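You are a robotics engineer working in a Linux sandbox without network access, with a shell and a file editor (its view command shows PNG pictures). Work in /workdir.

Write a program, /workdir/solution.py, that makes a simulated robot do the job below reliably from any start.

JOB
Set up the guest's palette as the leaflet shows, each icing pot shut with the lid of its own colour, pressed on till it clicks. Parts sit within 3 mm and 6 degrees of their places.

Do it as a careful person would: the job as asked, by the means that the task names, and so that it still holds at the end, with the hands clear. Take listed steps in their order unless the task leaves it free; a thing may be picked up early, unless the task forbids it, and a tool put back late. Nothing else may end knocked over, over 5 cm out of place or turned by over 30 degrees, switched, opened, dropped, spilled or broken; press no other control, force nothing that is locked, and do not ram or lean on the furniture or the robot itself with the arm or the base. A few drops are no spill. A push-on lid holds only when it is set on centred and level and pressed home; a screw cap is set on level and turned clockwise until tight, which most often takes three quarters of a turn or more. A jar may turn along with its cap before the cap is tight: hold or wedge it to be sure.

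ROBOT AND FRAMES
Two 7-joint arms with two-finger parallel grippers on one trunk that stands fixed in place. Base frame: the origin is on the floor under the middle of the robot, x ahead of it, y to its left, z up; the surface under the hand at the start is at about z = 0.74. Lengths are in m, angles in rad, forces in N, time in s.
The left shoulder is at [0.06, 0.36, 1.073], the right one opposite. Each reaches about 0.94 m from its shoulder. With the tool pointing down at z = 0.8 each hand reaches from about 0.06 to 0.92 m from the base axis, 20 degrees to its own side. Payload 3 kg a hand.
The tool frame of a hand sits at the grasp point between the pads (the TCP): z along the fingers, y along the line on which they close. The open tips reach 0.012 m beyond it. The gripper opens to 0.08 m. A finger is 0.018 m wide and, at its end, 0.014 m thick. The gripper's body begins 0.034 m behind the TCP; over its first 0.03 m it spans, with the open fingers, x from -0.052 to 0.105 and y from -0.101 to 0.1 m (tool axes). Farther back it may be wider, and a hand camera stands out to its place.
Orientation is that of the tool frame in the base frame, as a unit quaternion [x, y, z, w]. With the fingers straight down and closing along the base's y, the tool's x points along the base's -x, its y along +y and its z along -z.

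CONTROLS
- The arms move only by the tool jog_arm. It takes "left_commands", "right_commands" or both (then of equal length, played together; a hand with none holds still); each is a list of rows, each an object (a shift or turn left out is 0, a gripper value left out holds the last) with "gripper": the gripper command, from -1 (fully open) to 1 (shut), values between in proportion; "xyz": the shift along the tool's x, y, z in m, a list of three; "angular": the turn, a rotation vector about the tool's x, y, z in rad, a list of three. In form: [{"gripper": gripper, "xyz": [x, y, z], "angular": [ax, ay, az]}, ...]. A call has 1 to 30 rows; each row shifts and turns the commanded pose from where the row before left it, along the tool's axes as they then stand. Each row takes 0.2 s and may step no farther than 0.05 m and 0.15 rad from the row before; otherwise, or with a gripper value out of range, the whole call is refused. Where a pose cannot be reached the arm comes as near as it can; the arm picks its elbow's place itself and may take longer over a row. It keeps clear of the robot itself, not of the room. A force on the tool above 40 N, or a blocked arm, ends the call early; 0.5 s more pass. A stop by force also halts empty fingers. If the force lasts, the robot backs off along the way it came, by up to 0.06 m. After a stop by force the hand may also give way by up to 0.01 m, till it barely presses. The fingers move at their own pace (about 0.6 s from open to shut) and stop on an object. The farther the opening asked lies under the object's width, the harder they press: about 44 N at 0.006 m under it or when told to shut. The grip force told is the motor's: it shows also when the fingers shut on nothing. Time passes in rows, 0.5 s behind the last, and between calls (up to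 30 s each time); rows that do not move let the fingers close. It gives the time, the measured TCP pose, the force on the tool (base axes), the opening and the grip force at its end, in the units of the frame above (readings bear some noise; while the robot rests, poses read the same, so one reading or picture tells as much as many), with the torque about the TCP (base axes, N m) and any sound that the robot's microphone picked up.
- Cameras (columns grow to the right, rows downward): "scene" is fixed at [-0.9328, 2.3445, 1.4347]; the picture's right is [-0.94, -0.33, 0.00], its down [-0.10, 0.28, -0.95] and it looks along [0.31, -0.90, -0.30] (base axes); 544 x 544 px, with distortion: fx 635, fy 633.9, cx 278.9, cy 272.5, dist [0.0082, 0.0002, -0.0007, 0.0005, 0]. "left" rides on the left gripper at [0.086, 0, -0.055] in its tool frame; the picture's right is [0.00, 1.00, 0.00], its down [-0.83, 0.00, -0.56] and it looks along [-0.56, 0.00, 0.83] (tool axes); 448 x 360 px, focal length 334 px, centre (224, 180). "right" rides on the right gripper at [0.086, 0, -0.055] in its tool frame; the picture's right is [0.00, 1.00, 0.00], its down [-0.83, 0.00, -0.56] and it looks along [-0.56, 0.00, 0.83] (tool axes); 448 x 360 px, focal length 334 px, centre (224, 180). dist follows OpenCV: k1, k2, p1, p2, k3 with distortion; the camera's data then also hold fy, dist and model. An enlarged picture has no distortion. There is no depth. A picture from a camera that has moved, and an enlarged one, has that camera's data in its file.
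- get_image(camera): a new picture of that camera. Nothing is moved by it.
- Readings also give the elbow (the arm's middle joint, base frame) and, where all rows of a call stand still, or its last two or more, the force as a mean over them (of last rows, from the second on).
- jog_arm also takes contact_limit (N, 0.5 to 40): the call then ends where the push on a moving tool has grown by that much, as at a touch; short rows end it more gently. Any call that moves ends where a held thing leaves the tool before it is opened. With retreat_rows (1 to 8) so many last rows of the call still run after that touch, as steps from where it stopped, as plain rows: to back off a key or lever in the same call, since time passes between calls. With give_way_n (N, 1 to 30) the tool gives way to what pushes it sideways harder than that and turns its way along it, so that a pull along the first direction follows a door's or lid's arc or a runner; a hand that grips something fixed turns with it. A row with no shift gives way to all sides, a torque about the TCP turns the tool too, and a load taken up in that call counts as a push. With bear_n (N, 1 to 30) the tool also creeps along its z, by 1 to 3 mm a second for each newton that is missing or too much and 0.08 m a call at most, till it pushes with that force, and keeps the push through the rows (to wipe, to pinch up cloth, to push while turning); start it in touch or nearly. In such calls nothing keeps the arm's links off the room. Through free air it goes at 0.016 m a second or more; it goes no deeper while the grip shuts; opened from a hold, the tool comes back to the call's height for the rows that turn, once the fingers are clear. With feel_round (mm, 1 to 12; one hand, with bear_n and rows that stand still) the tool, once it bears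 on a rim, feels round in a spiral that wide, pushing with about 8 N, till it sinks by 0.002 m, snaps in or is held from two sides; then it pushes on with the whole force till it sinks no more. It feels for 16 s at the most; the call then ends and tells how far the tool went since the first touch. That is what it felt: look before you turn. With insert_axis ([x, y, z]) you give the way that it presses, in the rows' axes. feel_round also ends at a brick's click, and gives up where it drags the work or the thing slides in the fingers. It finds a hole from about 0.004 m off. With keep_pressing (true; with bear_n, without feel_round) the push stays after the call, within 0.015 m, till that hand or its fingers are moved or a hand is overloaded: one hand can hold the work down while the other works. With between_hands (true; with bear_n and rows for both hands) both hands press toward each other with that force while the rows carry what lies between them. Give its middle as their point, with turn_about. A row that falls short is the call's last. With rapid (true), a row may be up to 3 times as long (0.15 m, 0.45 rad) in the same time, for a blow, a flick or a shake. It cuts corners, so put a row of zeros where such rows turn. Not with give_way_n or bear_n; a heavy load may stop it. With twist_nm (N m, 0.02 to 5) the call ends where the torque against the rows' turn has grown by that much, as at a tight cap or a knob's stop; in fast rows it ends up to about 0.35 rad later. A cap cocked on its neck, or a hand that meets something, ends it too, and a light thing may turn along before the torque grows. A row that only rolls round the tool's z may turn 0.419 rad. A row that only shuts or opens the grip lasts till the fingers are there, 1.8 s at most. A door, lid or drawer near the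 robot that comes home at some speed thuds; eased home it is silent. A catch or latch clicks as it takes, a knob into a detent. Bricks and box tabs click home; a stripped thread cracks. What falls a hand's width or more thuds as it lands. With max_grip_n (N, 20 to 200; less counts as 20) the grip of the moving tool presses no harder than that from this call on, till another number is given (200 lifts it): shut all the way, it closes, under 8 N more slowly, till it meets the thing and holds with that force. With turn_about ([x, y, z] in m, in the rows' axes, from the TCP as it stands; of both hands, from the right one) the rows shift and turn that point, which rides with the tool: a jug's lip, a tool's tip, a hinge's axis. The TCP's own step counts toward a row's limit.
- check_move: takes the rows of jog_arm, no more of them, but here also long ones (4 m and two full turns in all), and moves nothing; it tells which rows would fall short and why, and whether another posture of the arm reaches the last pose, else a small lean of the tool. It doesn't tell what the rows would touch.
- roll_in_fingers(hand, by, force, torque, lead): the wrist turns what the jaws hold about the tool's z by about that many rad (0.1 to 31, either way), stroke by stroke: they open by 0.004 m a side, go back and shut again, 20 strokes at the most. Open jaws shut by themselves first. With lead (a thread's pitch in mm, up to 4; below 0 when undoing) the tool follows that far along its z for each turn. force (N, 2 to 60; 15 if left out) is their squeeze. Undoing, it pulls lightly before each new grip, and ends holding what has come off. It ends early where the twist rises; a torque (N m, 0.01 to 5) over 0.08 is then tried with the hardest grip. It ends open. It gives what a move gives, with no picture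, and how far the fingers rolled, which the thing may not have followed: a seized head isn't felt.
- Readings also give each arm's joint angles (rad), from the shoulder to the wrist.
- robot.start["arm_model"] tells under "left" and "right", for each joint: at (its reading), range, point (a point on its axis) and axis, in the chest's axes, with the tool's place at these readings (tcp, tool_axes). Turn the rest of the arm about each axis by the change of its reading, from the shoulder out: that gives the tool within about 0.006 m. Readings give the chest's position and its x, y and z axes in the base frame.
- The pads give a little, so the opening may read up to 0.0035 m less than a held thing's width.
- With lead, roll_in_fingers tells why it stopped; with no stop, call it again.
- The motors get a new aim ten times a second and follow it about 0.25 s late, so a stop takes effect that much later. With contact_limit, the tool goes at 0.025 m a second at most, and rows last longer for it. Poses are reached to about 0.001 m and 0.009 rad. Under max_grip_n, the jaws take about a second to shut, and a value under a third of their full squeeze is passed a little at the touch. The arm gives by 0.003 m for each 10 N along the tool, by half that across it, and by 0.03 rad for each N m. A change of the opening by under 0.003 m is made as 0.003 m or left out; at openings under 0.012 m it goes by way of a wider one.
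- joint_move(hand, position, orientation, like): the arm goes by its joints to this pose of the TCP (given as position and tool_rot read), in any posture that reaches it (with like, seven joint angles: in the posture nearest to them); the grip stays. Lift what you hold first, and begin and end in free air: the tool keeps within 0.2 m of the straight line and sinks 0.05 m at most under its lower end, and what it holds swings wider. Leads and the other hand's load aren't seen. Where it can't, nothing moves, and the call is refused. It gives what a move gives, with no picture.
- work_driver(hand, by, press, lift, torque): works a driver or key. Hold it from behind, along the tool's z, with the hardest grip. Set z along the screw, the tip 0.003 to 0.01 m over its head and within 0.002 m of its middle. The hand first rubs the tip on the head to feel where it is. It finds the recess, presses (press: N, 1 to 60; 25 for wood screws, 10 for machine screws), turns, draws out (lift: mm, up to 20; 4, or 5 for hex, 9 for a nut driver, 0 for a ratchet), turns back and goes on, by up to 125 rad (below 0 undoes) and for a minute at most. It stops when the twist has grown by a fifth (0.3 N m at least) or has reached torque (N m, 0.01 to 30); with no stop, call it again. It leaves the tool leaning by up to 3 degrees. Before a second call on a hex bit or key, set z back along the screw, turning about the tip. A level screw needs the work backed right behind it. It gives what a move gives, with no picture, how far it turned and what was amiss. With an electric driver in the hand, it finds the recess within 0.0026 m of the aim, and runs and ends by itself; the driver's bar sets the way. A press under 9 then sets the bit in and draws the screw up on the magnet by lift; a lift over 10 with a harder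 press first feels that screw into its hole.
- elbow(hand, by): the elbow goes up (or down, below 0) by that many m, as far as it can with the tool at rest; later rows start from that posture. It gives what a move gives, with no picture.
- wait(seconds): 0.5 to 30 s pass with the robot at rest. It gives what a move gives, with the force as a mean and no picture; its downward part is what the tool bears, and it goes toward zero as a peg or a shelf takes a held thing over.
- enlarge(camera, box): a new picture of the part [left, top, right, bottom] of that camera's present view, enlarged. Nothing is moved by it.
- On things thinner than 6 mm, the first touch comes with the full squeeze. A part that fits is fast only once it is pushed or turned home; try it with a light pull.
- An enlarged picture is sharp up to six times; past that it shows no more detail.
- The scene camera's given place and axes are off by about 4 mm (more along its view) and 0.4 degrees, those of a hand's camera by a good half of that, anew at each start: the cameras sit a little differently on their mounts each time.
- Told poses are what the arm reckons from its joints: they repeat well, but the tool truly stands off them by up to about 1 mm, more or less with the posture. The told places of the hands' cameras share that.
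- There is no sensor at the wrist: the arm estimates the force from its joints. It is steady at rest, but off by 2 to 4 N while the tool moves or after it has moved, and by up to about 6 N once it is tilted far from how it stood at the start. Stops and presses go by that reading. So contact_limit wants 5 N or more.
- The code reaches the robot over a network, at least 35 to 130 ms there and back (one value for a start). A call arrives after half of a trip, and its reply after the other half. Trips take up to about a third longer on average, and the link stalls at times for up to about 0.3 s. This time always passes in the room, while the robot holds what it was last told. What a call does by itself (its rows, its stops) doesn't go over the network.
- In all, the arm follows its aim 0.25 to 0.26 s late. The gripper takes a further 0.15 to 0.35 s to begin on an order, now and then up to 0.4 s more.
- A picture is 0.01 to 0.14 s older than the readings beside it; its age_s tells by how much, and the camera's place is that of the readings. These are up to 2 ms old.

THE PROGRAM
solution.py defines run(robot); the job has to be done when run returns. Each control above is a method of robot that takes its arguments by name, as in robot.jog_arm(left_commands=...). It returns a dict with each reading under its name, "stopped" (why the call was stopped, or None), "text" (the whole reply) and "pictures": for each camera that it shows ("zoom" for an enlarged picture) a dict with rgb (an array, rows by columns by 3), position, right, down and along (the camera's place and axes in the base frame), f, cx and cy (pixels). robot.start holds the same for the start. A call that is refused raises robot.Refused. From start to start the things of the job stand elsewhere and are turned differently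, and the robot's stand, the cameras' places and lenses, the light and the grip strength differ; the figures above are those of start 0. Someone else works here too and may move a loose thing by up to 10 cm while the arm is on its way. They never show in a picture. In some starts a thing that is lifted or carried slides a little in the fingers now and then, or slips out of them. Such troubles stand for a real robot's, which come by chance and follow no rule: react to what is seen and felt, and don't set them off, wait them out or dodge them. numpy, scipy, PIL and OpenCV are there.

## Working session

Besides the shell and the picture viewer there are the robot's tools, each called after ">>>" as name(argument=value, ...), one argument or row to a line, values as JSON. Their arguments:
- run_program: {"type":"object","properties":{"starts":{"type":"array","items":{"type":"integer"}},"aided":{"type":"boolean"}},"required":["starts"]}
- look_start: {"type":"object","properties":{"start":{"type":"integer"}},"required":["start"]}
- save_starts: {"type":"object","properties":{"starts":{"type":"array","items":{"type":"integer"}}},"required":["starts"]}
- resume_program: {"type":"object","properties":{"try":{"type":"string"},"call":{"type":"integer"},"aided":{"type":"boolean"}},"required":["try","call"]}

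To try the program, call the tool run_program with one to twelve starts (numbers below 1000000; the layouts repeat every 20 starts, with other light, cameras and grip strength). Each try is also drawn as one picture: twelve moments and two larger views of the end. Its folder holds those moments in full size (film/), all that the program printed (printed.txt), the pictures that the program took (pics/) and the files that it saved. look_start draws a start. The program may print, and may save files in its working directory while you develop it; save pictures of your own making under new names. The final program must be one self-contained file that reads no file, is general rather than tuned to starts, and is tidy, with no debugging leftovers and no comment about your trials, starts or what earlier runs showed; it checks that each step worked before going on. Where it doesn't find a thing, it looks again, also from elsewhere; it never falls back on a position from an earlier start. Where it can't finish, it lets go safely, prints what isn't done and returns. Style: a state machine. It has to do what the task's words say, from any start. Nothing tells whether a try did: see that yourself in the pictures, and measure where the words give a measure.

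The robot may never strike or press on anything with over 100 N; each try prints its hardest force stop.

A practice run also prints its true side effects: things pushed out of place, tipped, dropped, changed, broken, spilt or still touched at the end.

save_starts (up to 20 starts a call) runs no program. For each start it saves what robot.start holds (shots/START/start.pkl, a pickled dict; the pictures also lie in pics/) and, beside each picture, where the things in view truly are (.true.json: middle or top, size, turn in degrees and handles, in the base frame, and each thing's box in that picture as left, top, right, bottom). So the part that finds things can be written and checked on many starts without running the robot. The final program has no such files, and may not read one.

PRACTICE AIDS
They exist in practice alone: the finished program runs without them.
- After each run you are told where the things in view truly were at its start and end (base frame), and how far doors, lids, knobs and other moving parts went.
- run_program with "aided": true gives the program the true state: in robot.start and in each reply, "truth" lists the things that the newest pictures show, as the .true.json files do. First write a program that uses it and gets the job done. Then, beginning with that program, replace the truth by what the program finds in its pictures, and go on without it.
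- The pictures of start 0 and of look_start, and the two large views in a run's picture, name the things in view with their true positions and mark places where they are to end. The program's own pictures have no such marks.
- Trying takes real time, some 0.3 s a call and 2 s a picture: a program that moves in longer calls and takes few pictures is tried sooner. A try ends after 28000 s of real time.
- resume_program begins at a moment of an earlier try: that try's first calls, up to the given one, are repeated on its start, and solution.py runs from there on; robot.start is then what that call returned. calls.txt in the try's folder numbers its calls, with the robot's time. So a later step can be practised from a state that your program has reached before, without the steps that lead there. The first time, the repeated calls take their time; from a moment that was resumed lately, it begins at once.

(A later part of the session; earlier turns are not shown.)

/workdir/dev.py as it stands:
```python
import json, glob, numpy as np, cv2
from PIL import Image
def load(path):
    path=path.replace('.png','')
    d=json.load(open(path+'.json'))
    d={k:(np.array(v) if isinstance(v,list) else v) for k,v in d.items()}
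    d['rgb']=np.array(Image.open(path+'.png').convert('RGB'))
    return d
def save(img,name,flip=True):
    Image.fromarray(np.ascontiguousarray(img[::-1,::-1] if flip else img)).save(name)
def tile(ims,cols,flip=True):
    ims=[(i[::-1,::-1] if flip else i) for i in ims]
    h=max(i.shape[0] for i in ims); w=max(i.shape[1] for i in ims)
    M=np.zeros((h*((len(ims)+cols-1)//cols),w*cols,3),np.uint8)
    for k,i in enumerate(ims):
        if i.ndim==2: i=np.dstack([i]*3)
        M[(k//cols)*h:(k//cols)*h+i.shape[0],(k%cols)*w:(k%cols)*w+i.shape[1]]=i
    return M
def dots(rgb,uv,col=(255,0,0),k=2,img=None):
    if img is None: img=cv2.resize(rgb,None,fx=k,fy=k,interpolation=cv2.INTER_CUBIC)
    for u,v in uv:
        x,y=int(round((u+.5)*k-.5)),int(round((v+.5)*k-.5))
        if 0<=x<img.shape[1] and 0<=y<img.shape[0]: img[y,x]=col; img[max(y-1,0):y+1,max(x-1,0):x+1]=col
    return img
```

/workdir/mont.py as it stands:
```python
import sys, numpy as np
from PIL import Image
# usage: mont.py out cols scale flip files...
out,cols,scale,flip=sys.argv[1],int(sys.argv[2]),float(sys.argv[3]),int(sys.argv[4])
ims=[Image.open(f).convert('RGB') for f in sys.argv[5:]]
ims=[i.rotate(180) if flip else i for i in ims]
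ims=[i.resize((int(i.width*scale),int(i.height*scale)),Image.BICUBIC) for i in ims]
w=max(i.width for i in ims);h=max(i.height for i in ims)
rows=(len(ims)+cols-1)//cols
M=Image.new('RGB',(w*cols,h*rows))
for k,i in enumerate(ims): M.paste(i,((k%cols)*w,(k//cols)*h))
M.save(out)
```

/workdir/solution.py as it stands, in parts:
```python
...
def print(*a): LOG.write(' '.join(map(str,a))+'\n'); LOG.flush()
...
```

```bash
cd /workdir && cat solution.py && cat geo.py && ls sv/0 sv/0/* | head -50 && cat shots/0/*.true.json | head -c 3000; ls shots/0
```

```text
import numpy as np, cv2, pickle, time
from scipy.spatial.transform import Rotation as Rot

DOWN = np.array([[-1.,0,0],[0,1,0],[0,0,-1]])
def rz(a): return Rot.from_rotvec([0,0,a]).as_matrix()
def ry(a): return Rot.from_rotvec([0,a,0]).as_matrix()
def tool(yaw=0., pitch=0.):
    return rz(yaw) @ ry(pitch) @ DOWN

class Arm:
    def __init__(s, robot, side):
        s.robot=robot; s.side=side; s.take(robot.start)
    def take(s, r):
        s.r=r
        s.p=np.array(r[s.side+'_position'],float)
        s.R=Rot.from_quat(r[s.side+'_tool_rot']).as_matrix()
    def rows(s,p,R,step=0.045,ang=0.14,grip=None):
        p=np.array(p,float)
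        rv=Rot.from_matrix(s.R.T@R).as_rotvec()
        n=max(1,int(np.ceil(max(np.linalg.norm(p-s.p)/step,np.linalg.norm(rv)/ang))))
        out=[];Rc=s.R
        for i in range(n):
            row={'xyz':list(map(float,Rc.T@(p-s.p)/n)),'angular':list(map(float,rv/n))}
            if grip is not None: row['gripper']=grip
            out.append(row); Rc=Rc@Rot.from_rotvec(rv/n).as_matrix()
        return out
    def go(s,p,R,step=0.045,grip=None,**kw):
        rows=s.rows(p,R,step,grip=grip)
        for i in range(0,len(rows),30):
            r=s.robot.jog_arm(**{s.side+'_commands':rows[i:i+30]},**kw)
        s.take(r)
        print(s.side,'go',np.round(p,4),'err',np.round((s.p-p)*1000,1),np.round(Rot.from_matrix(s.R@R.T).as_rotvec(),4),r['stopped'],list(r.get('pictures',{})))
        return r
CAM=np.array([0.086,0,-0.055]); CAL=np.array([-0.5632,0,0.8264])
def view_pose(target,dist,yaw,elev):
    """tool pose whose camera looks at target; elev: angle of view from vertical"""
    R=tool(yaw,0.598-elev)
    c=np.array(target)-dist*(R@CAL)
    return c-R@CAM,R
def project(pic,P):
    d=np.asarray(P,float)-pic['position']
    z=d@pic['along']
    return np.stack([pic['cx']+pic['f']*(d@pic['right'])/z,pic['cy']+pic['f']*(d@pic['down'])/z],-1)
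def zoom(robot,side,pic,P,k):
    u,v=project(pic,P); w,h=224/k,180/k
    u=np.clip(u,w,448-w); v=np.clip(v,h,360-h)
    r=robot.enlarge(camera=side,box=[float(u-w),float(v-h),float(u+w),float(v+h)])
    return r['pictures']['zoom']
def shot(robot,side): return robot.get_image(camera=side)['pictures'][side]
def reach(side,p,R):
    S=np.array([0.06,0.36 if side=='left' else -0.36,1.073]); z=R[:,2]
    d=p-0.207*z-S; u=d-(d@z)*z; u/=np.linalg.norm(u)
    return np.linalg.norm(d-0.088*u)
LOG=open('log.txt','w')
def print(*a): LOG.write(' '.join(map(str,a))+'\n'); LOG.flush()
class A2(Arm):
    def go(s,p,R=None,step=0.045,grip=None,tag='',**kw):
        R=s.R if R is None else R
        rows=s.rows(p,R,step,grip=grip)
        for i in range(0,len(rows),30):
            r=s.robot.jog_arm(**{s.side+'_commands':rows[i:i+30]},**kw)
        s.p=np.array(p,float); s.R=R; s.r=r
        if r['stopped']: s.take(r)
        s.rep(tag,p); return r
    def rep(s,tag,p):
        r=s.r; S=s.side
        known=('clock','left_','right_','chest','left joints','right joints')
        if tag: print(tag,np.round(p,4),'err',np.round((np.array(r[S+'_position'])-p)*1000,1),'F',r[S+'_contact_force'],'w',r[S+'_gripper_width'],r[S+'_finger_force'],r['stopped'],[l for l in r['text'].split('\n') if not l.startswith(known)],[k for k in r if not k.startswith(known+('stopped','text','truth','pictures'))])
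    def grip(s,w,**kw):
        s.r=s.robot.jog_arm(**{s.side+'_commands':[{'gripper':1-2*w/0.08}]},**kw); s.rep('grip',s.p)
W={'teal':(-20.35,-82.25),'white':(13.96,-29.31),'flat':(-116.66,-32.77),'round':(-77.61,-62.41)}
W={k:np.array([.52+v/1000,-.045-u/1000]) for k,(u,v) in W.items()}
def run(robot):
    L=A2(robot,'left'); R=A2(robot,'right')
    R.go([0.32,-0.5,1.1],tool())
    def pick(A,xy,z,yaw,w,force,up):
        A.go([*xy,0.93],tool(yaw),grip=1-2*w/.08); A.go([*xy,z+0.05]); shot(robot,A.side); A.go([*xy,z],step=0.02,tag='at')
        A.grip(0,max_grip_n=force); shot(robot,A.side); A.go([*xy,up],step=0.02,tag='lift'); shot(robot,A.side)
    def place(A,xy,z,yaw,depth,up):
        A.go([*xy,up],tool(yaw),tag='carry'); A.go([*xy,z+0.04],step=0.02); shot(robot,A.side); A.go([*xy,z+depth+0.004],step=0.02,tag='over'); shot(robot,A.side)
        for d in np.arange(depth+0.002,-0.0021,-0.002 if depth<0.02 else -0.004):
            A.go([*xy,z+d],tag='down %.0f'%(d*1000))
        shot(robot,A.side)
    pick(L,(0.489,0.148),0.767,0,0.06,20,0.83); place(L,W['teal'],0.771,np.pi/2,0.011,0.83); L.grip(0.055); shot(robot,'left'); L.go([*W['teal'],0.85]); shot(robot,'left')
    pick(L,(0.684,0.153),0.792,0,0.05,20,0.88); place(L,W['white'],0.796,0.5,0.014,0.88); L.grip(0.05); L.go([*W['white'],0.87]); shot(robot,'left')
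    L.go([0.4,0.3,1.0],tool())
    pick(R,(0.353,0.015),0.754,0,0.065,40,0.83)
    xy=W['teal']; R.go([*xy,0.83],tool(0.2),tag='carry'); shot(robot,'right'); R.go([*xy,0.796],tag='over'); shot(robot,'right')
    for z in np.arange(0.794,0.7755,-0.001): R.go([*xy,z],tag='lid')
    shot(robot,'right'); R.grip(0.06); shot(robot,'right'); R.go([*xy,0.85]); shot(robot,'right')
    for name,xy,z,yaw,yaw2 in (('flat',(0.634,-0.339),0.842,np.radians(-69),np.radians(-90)),('round',(0.615,-0.291),0.854,np.radians(-69),0.9)):
        pick(R,xy,z,yaw,0.03,30,0.93)
        R.go([0.55,-0.1,0.96],tool(0)); shot(robot,'right')
        L.go(*view_pose([0.55,-0.1,0.91],0.25,-np.pi/2,1.45)); p=shot(robot,'left'); zoom(robot,'left',p,[0.55,-0.1,0.91],1.7); zoom(robot,'left',p,[0.55,-0.1,0.875],4)
        L.go([0.4,0.35,1.0],tool())
        place(R,W[name],z,yaw2,0.030,0.95); R.grip(0.03); R.go([*W[name],0.95]); shot(robot,'right')
    R.go([0.4,-0.3,1.05],tool()); 
    L.go(*view_pose([0.46,0.02,0.79],0.3,0,0.9)); p=shot(robot,'left'); zoom(robot,'left',p,[*W['teal'],0.765],4)
from dev import *
from scipy.spatial.transform import Rotation as Rot
from scipy.optimize import least_squares
from scipy import ndimage as ndi
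files=sorted(glob.glob('runs/004_start0/pics/*.png'))[3:]
pics=[load(f) for f in files]; side=[0 if 'left' in f else 1 for f in files]
extra=['runs/003_start0/pics/%s.png'%n for n in ('014_zoom','015_zoom','018_zoom','013_left','017_left')]
pics+=[load(f) for f in extra]; side+=[0]*5
p0=load('runs/002_start0/pics/011_left')
px=[(501,74),(618,118),(687,217),(642,329),(534,387),(408,396),(528,197),(476,291),(203,296),(286,357)]
typ=[0]*6+[1,1,2,3]
def back(p,u,v,z):
    d=p['along']+p['right']*(u-p['cx'])/p['f']+p['down']*(v-p['cy'])/p['f']
    return p['position']+d*(z-p['position'][2])/d[2]
XY=np.array([back(p0,448-u/2,360-v/2,[.756,.758,.774,.774][t])[:2] for (u,v),t in zip(px,typ)])
for p in pics:
    lab=cv2.cvtColor(p['rgb'].astype(np.float32)/255,cv2.COLOR_RGB2Lab); p['lab']=cv2.GaussianBlur(lab,(0,0),0.6)
N=len(pics)
# params: XY(20) ro(4) ztop(4) ri(4) zfloor(1) mount(12) perview(6N) pp(2) f(2)
x0=np.r_[XY.ravel(),[.0235,.0185,.0105,.009],[.756,.758,.774,.774],[.0215,.0165,.007,.006],.744,np.zeros(12+6*N+4)]
def cam(x,i):
    p=pics[i]; R=np.array([p['right'],p['down'],p['along']]); m=x[33+6*side[i]:39+6*side[i]]+x[45+6*i:51+6*i]
    return Rot.from_rotvec(m[3:]).as_matrix()@R,p['position']+R.T@m[:3]
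def proj(x,i,P):
    R,c=cam(x,i); p=pics[i]; d=(P-c)@R.T
    return d[:,:2]/d[:,2:]*p['f']*(1+x[-2+side[i]])+[p['cx']-.5,p['cy']-.5]
T=np.array(typ)
def pts(x,w,kind,a,dr=0):
    t=T[w]
    r=np.where((kind==0)|(kind==1),x[20+t],x[28+t])+dr
    z=np.where((kind==0)|(kind==2),x[24+t],x[32])
    return np.c_[x[2*w]+r*np.cos(a),x[2*w+1]+r*np.sin(a),z]
def measure(x,i,win):
    R,c=cam(x,i); W=[];K=[];A=[]
    for w in range(10):
        a=np.linspace(0,2*np.pi,48,endpoint=False); t=typ[w]
        v=c[:2]-x[2*w:2*w+2]; f=(v[0]*np.cos(a)+v[1]*np.sin(a))
        sl=np.linalg.norm(v)/(c[2]-.75)*(x[24+t]-x[32])
        for k,m in ((0,f<x[20+t]),(1,f>x[20+t]+.03),(2,(f>x[28+t])&(t<2)),(3,(f<-0.03)&(t<2))):
            W+=[w]*m.sum();K+=[k]*m.sum();A+=list(a[m])
    W,K,A=map(np.array,(W,K,A))
    uv=proj(x,i,pts(x,W,K,A)); tg=proj(x,i,pts(x,W,K,A+.01))-uv; n=np.c_[tg[:,1],-tg[:,0]]; n/=np.linalg.norm(n,axis=1)[:,None]
    o=proj(x,i,pts(x,W,K,A,.001))-uv; n*=np.sign((n*o).sum(1))[:,None]; n[K>=2]*=-1
    scale=pics[i]['f']/np.linalg.norm(c-[.52,-.045,.75])/1000
    s=np.arange(-win*scale-1,win*scale+1.01,.25); S=uv[:,None]+n[:,None]*s[None,:,None]
    b=ndi.map_coordinates(pics[i]['lab'][...,2],[S[...,1],S[...,0]],order=1)
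    g=ndi.gaussian_filter1d(b,3,axis=1,order=1)*4; j=g.argmax(1); r=np.arange(len(j))
    ok=(j>0)&(j<len(s)-1)&(g[r,j]>1.2)&(S.min(1)>2).all(1)&(S.max(1)<[445,357]).all(1)
    j=np.clip(j,1,len(s)-2); d=(g[r,j-1]-g[r,j+1])/(2*(g[r,j-1]-2*g[r,j]+g[r,j+1])-1e-9)
    q=uv+n*(s[j]+.25*d)[:,None]
    return W[ok],K[ok],A[ok],q[ok],n[ok]
x=x0.copy()
for win in (4,2.5,1.5,1.0):
    M=[measure(x,i,win) for i in range(N)]
    def res(x):
        out=[((proj(x,i,pts(x,*M[i][:3]))-M[i][3])*M[i][4]).sum(1)/.4 for i in range(N)]
        return np.concatenate(out)
    sig=np.r_[[1]*32,.0005,([.003]*3+[.005]*3)*2,([.0005]*3+[.0007]*3)*N,1,1,.005,.005]
    for it in range(4):
        r=res(x); J=np.array([(res(x+1e-6*e)-r)/1e-6 for e in np.eye(len(x))]).T
        w=1/(1+(r/(win))**2)/4
        x=x-np.linalg.solve(J.T@(J*w[:,None])+np.diag(1/sig**2),J.T@(w*r)+(x-x0)/sig**2)
    print(win,len(r),np.median(abs(r))*.4)
np.set_printoptions(precision=2,suppress=True,linewidth=150)
xy=x[:20].reshape(-1,2)-[.52,-.045]; print(np.c_[-xy[:,1],xy[:,0]]*1000)
print('ro',x[20:24]*1000,'ztop',x[24:28]*1000,'ri',x[28:32]*1000,x[32]*1000); print(x[33:45]*1000,x[-2:]*1000); print(x[45:-4].reshape(-1,6)*1000)
np.save('geo.npy',x)
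ims=[]
for i in (2,3,N-5,N-4):
    im=dots(pics[i]['rgb'],M[i][3],(0,255,0)); ims.append(dots(None,proj(x,i,pts(x,*M[i][:3])),img=im))
save(tile(ims,2),'v/a.png',False)
# outline from ortho
acc=[]
g=np.mgrid[-130:130:.5,-170:170:.5]/1000
for i in (0,2,4,6,8,10,12,14):
    uv=proj(x,i,np.c_[.52+g[0].ravel(),-.045-g[1].ravel(),np.full(g[0].size,x[32])]).reshape(*g[0].shape,2).astype(np.float32)
    acc.append(cv2.remap(pics[i]['rgb'],uv[...,0],uv[...,1],cv2.INTER_CUBIC))
o=np.median(acc,0).astype(np.uint8); np.save('ortho.npy',o); save(o[::-1],'v/b.png',False)
sv/0/000_left.json
sv/0/000_left.png
sv/0/000_right.json
sv/0/000_right.png
sv/0/000_scene.json
sv/0/000_scene.png
sv/0/006_left.json
sv/0/006_left.png
sv/0/008_left.json
sv/0/008_left.png
sv/0/010_left.json
sv/0/010_left.png
sv/0/012_left.json
sv/0/012_left.png
sv/0/014_left.json
sv/0/014_left.png
sv/0/017_left.json
sv/0/017_left.png
sv/0/021_right.json
sv/0/021_right.png
sv/0/023_right.json
sv/0/023_right.png
sv/0/025_right.json
sv/0/025_right.png
sv/0/027_right.json
sv/0/027_right.png
sv/0/030_right.json
sv/0/030_right.png
sv/0/032_right.json
sv/0/032_right.png

sv/0:
000_left.json
000_left.png
000_right.json
000_right.png
000_scene.json
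000_scene.png
006_left.json
006_left.png
008_left.json
008_left.png
010_left.json
010_left.png
012_left.json
012_left.png
014_left.json
014_left.png
017_left.json
017_left.png
pics
start.pklcat: 'shots/0/*.true.json': No such file or directory
```

```bash
cd /workdir && ls shots/0/pics runs; ls runs/007_start0; python -c "
import json,glob
for f in glob.glob('shots/0/pics/*scene*.true.json'):
    d=json.load(open(f)); 
    print(json.dumps(d)[:3500])
"; python mont.py v/a.png 4 0.9 1 $(ls sv/0/*.png | tail -12); cat sv/0/006_left.json
```

```text
runs:
002_start0
003_start0
004_start0
005_start0
005_start1
005_start2
005_start3
005_start4
005_start5
005_start6
005_start7
005_start8
005_start9
006_start10
006_start11
006_start12
006_start13
006_start14
006_start15
006_start16
006_start17
006_start18
006_start19
007_start0

shots/0/pics:
000_left.json
000_left.png
000_left.true.json
000_right.json
000_right.png
000_right.true.json
000_scene.json
000_scene.png
000_scene.true.json
calls.txt
film
film.png
log.txt
pics
printed.txt
solution.py
{"time_s": 0.0, "things": [{"name": "welled palette", "centre": [0.52, -0.045, 0.757], "size": [0.303, 0.226, 0.034], "yaw": -90.0, "tilt": 0, "foot_top_z": [0.74, 0.774], "box": [113, 226, 169, 246]}, {"name": "icing pot", "centre": [0.436, 0.236, 0.757], "size": [0.04, 0.04, 0.034], "yaw": -123.0, "tilt": 0, "foot_top_z": [0.74, 0.774], "box": [118, 245, 129, 256]}, {"name": "icing pot", "centre": [0.355, 0.088, 0.757], "size": [0.04, 0.04, 0.034], "yaw": 142.0, "tilt": 0, "foot_top_z": [0.74, 0.774], "box": [154, 239, 165, 249]}, {"name": "icing pot", "centre": [0.595, 0.231, 0.757], "size": [0.04, 0.04, 0.034], "yaw": 158.0, "tilt": 0, "foot_top_z": [0.74, 0.774], "box": [84, 242, 96, 253]}, {"name": "icing pot", "centre": [0.345, 0.249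, 0.757], "size": [0.04, 0.04, 0.034], "yaw": -151.0, "tilt": 0, "foot_top_z": [0.74, 0.774], "box": [136, 249, 148, 259]}, {"name": "icing pot", "centre": [0.738, 0.235, 0.757], "size": [0.04, 0.04, 0.034], "yaw": -167.0, "tilt": 0, "foot_top_z": [0.74, 0.774], "box": [54, 239, 65, 249]}, {"name": "icing pot", "centre": [0.489, 0.148, 0.757], "size": [0.04, 0.04, 0.034], "yaw": -167.0, "tilt": 0, "foot_top_z": [0.74, 0.774], "box": [119, 239, 129, 248]}, {"name": "sprinkle shaker", "centre": [0.613, 0.162, 0.77], "size": [0.031, 0.031, 0.06], "yaw": -140.0, "tilt": 0, "foot_top_z": [0.74, 0.8], "box": [91, 232, 100, 248]}, {"name": "sprinkle shaker", "centre": [0.684, 0.153, 0.77], "size": [0.031, 0.031, 0.06], "yaw": 131.0, "tilt": 0, "foot_top_z": [0.74, 0.8], "box": [78, 230, 86, 245]}, {"name": "round brush", "centre": [0.615, -0.291, 0.813], "size": [0.012, 0.012, 0.138], "yaw": -69.0, "tilt": 0, "foot_top_z": [0.744, 0.882], "box": [148, 194, 152, 217]}, {"name": "flat brush", "centre": [0.634, -0.339, 0.806], "size": [0.02, 0.015, 0.125], "yaw": -69.0, "tilt": 0, "foot_top_z": [0.744, 0.869], "box": [150, 195, 153, 215]}, {"name": "pot lid", "centre": [0.353, 0.015, 0.745], "size": [0.046, 0.046, 0.011], "yaw": 175.0, "tilt": 0, "foot_top_z": [0.74, 0.751], "box": [164, 240, 174, 244]}, {"name": "pot lid", "centre": [0.52, -0.319, 0.745], "size": [0.046, 0.046, 0.011], "yaw": -86.0, "tilt": 0, "foot_top_z": [0.74, 0.751], "box": [166, 221, 176, 225]}, {"name": "pot lid", "centre": [0.463, -0.237, 0.745], "size": [0.046, 0.046, 0.011], "yaw": 91.0, "tilt": 0, "foot_top_z": [0.74, 0.751], "box": [168, 225, 178, 230]}, {"name": "pot lid", "centre": [0.397, -0.253, 0.745], "size": [0.046, 0.046, 0.011], "yaw": -8.0, "tilt": 0, "foot_top_z": [0.74, 0.751]}, {"name": "pot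 lid", "centre": [0.341, -0.387, 0.745], "size": [0.046, 0.046, 0.011], "yaw": -65.0, "tilt": 0, "foot_top_z": [0.74, 0.751], "box": [209, 221, 216, 225]}]}
{"position": [0.3861, 0.1045, 1.1791], "right": [-0.0018, 1.0, 0.003], "down": [0.9947, 0.0015, 0.1034], "along": [0.1034, 0.0032, -0.9947], "f": 333.7, "cx": 224.0, "cy": 180.0, "age_s": 0.036}
```

View /workdir/v/a.png

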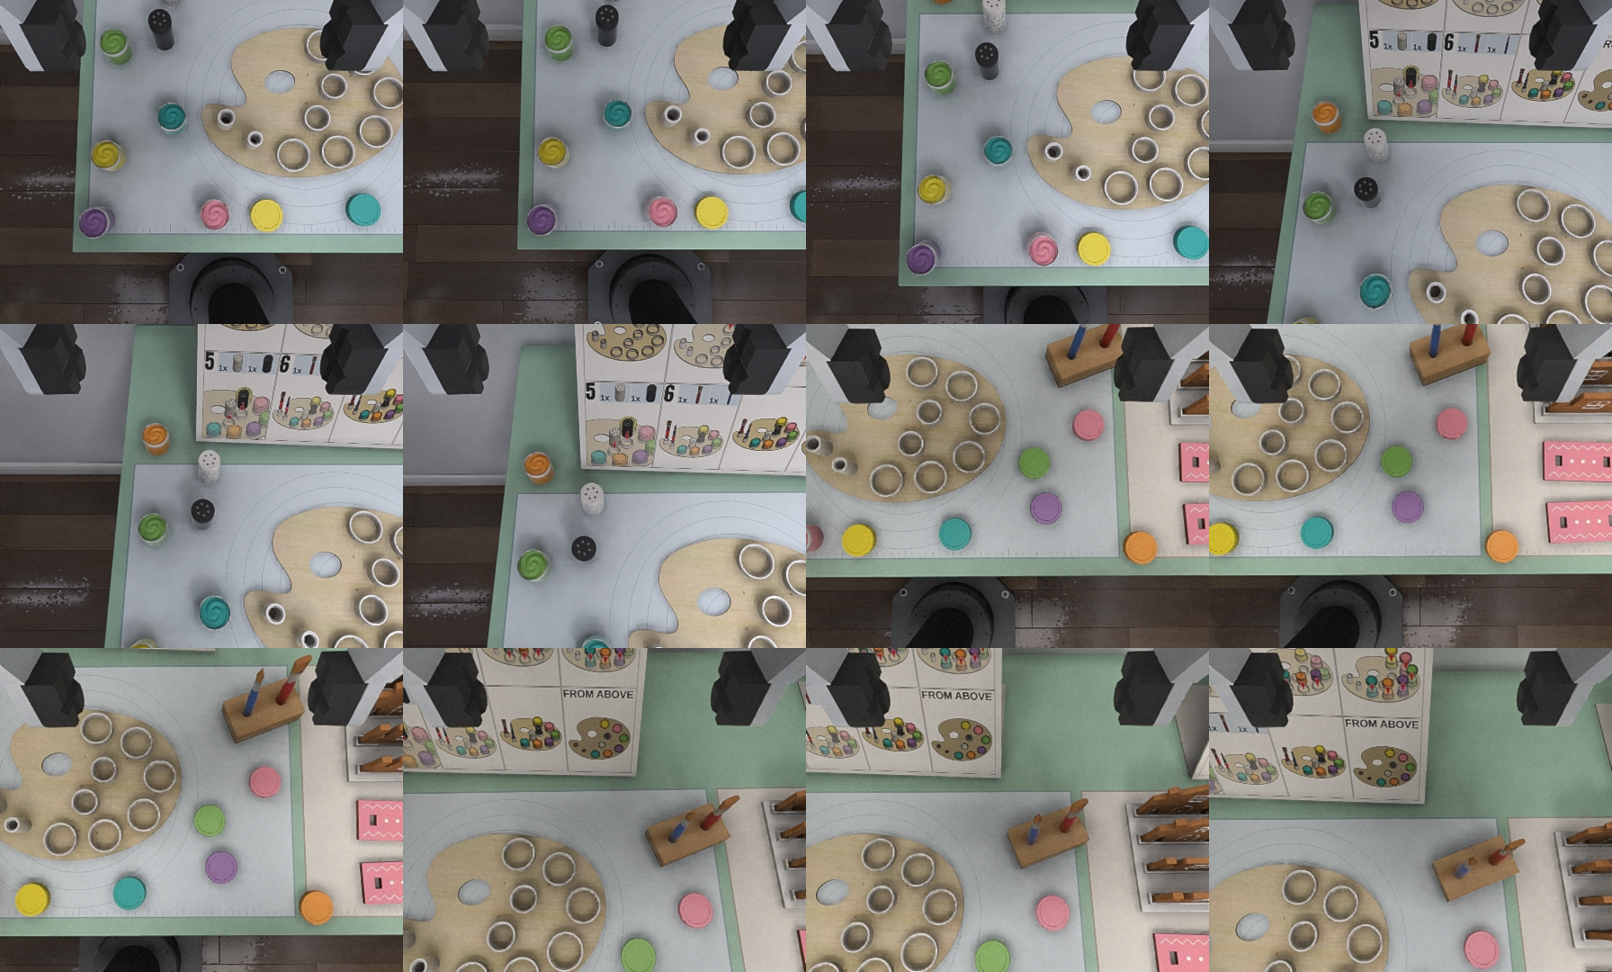

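View /workdir/start0/pics/000_scene.png

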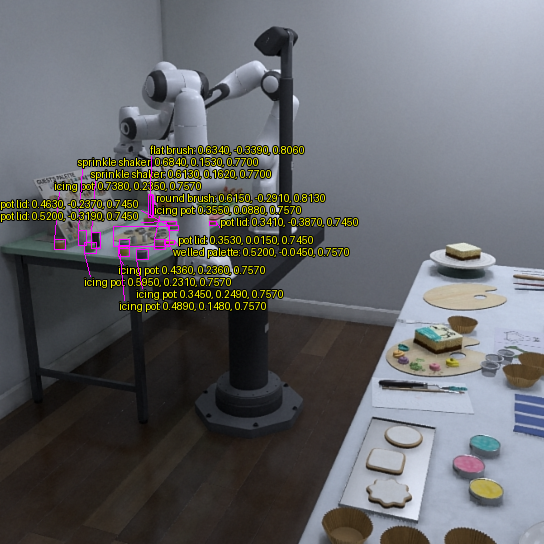

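```bash
cd /workdir && python - <<'E'
from dev import *
ims=[]
for s in (1,3,6,7,12,16):
    fs=sorted(glob.glob(f'sv/{s}/*.png'))[3:]
    for i in (0,4,6,10): ims.append(load(fs[i])['rgb'])
M=tile(ims,4); save(cv2.resize(M,None,fx=.85,fy=.85,interpolation=cv2.INTER_AREA),'v/a.png',False)
E
python mont.py v/b.png 4 1 1 runs/007_start0/pics/{004,008,010,014,016,026,028,031,034,038,040,044}_left.png
```

```text
(no output)
```

View /workdir/v/a.png

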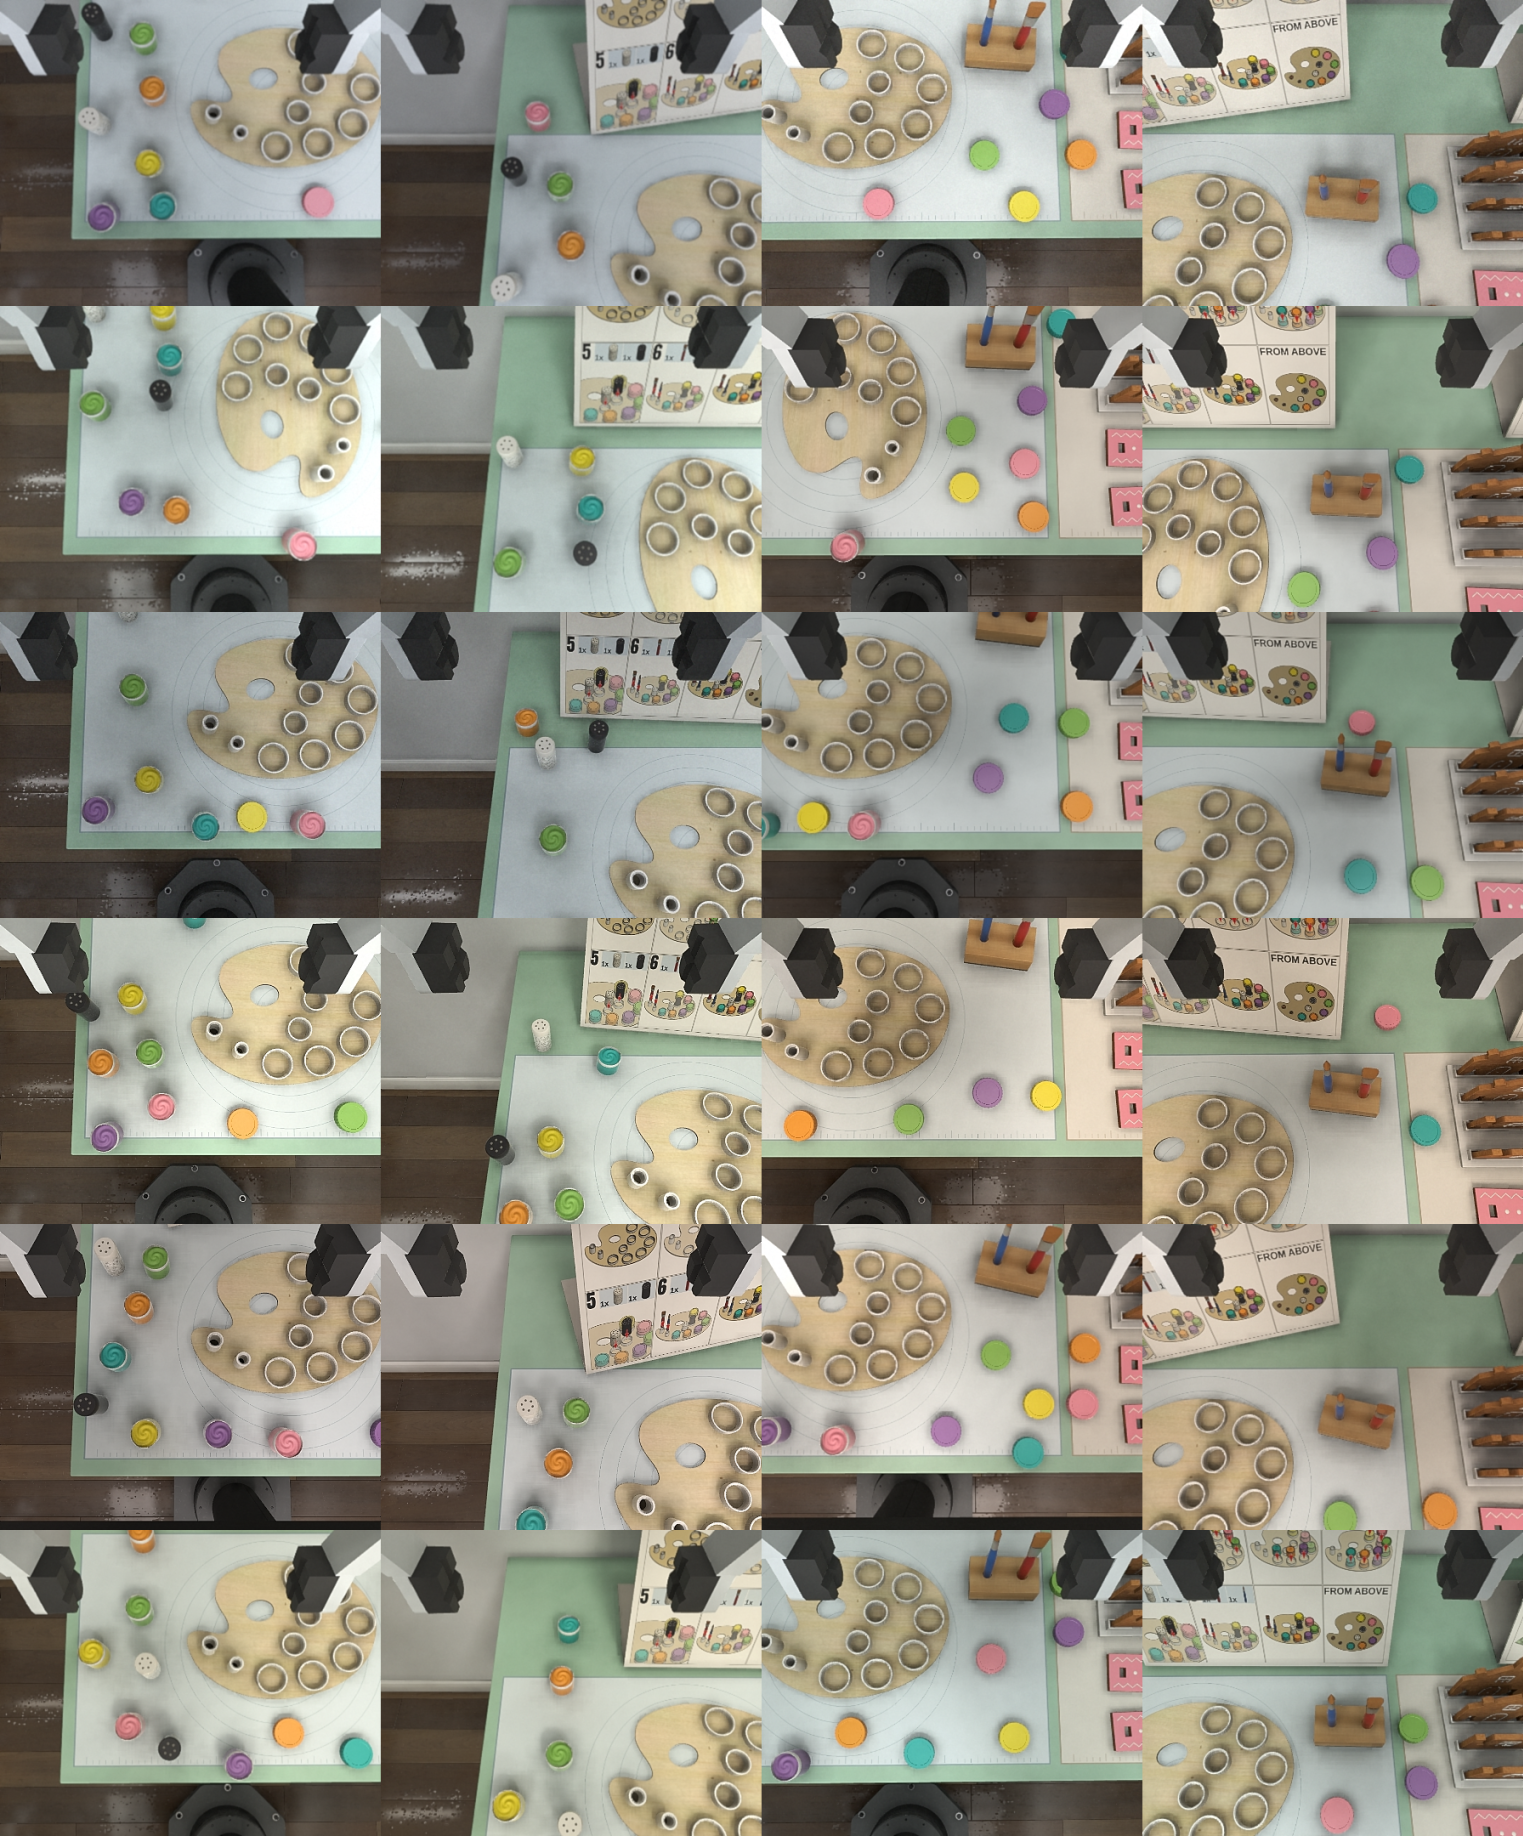

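View /workdir/v/b.png

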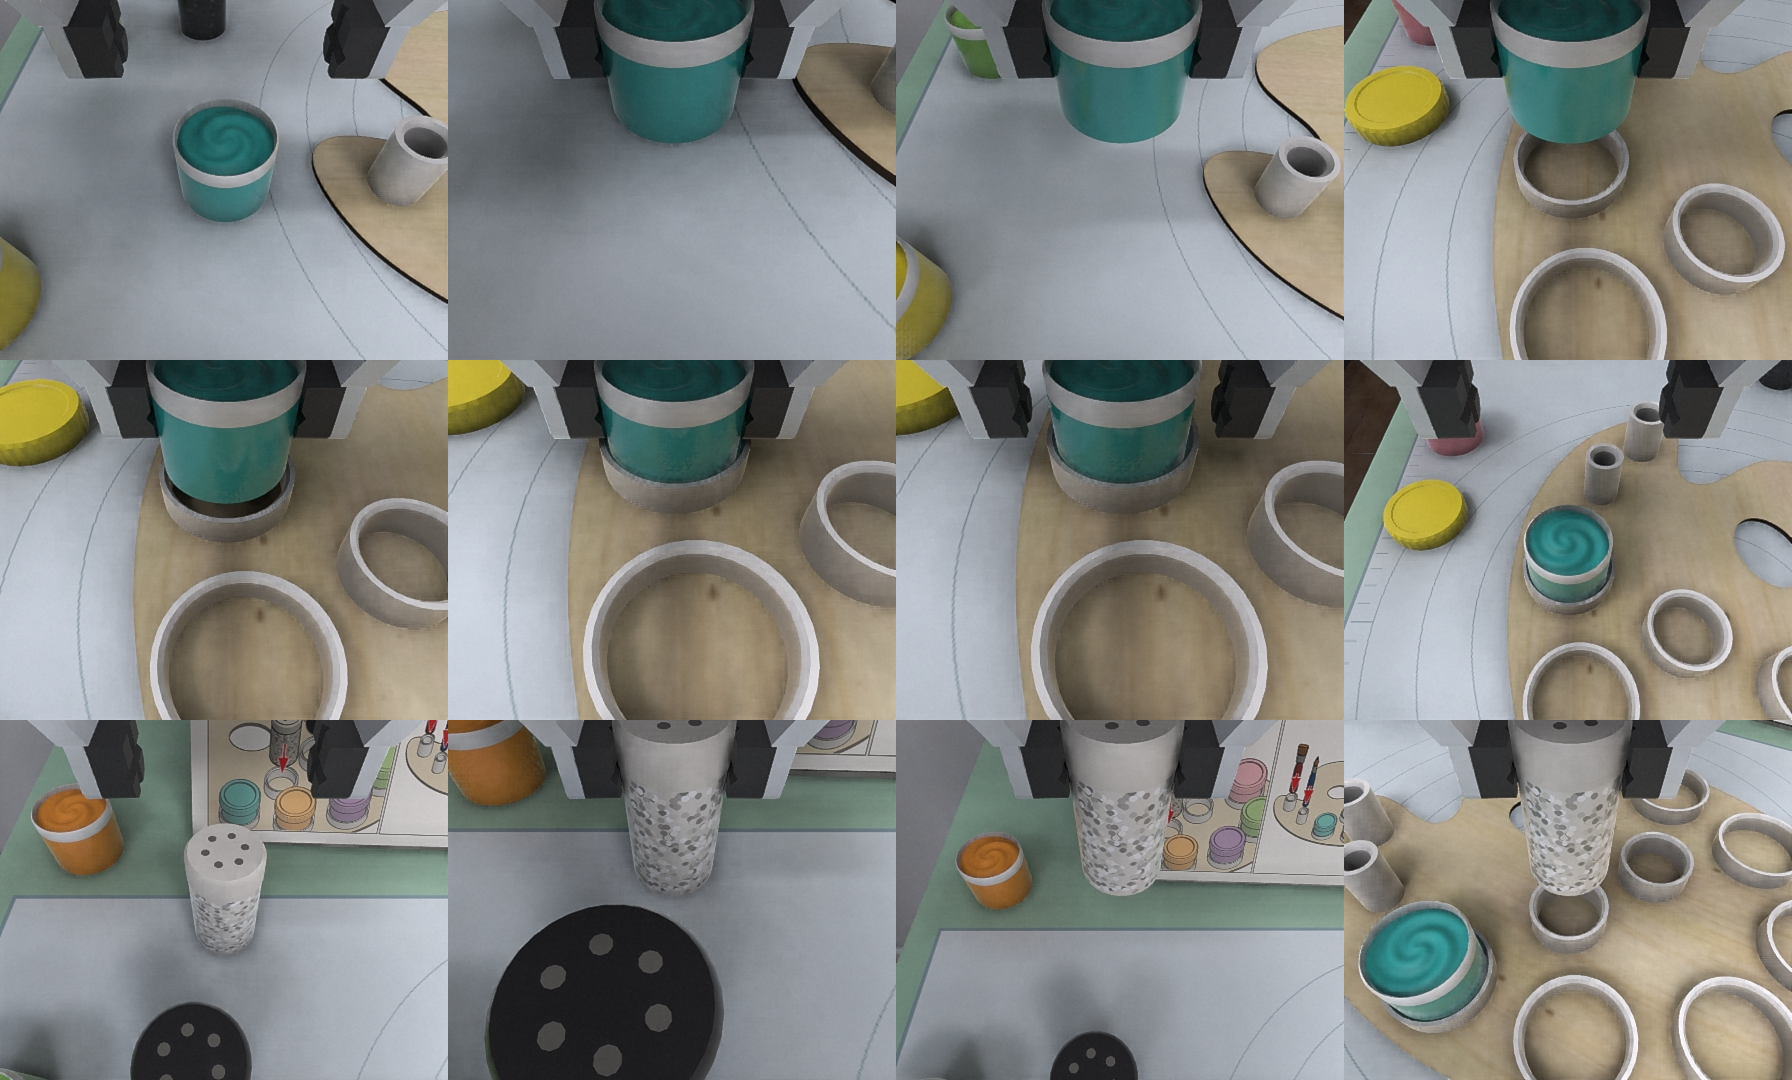

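```bash
cd /workdir && python mont.py v/b.png 4 1 1 runs/007_start0/pics/{067,070,075,077,100,104,108,111,114,116,126,128,146,150,152,164}_right.png; ls runs/007_start0/pics | grep png | tr '\n' ' '; python mont.py v/a.png 3 1.2 1 runs/007_start0/pics/{119,120,121,157,158,159}_*.png
```

```text
000_left.png 000_right.png 000_scene.png 004_left.png 008_left.png 010_left.png 014_left.png 016_left.png 026_left.png 028_left.png 031_left.png 034_left.png 038_left.png 040_left.png 044_left.png 046_left.png 058_left.png 062_left.png 067_right.png 070_right.png 073_right.png 075_right.png 077_right.png 100_right.png 102_right.png 104_right.png 108_right.png 111_right.png 114_right.png 116_right.png 119_left.png 120_zoom.png 121_zoom.png 126_right.png 128_right.png 139_right.png 143_right.png 146_right.png 150_right.png 152_right.png 154_right.png 157_left.png 158_zoom.png 159_zoom.png 164_right.png 166_right.png 177_right.png 180_right.png 184_left.png 185_zoom.png 
```

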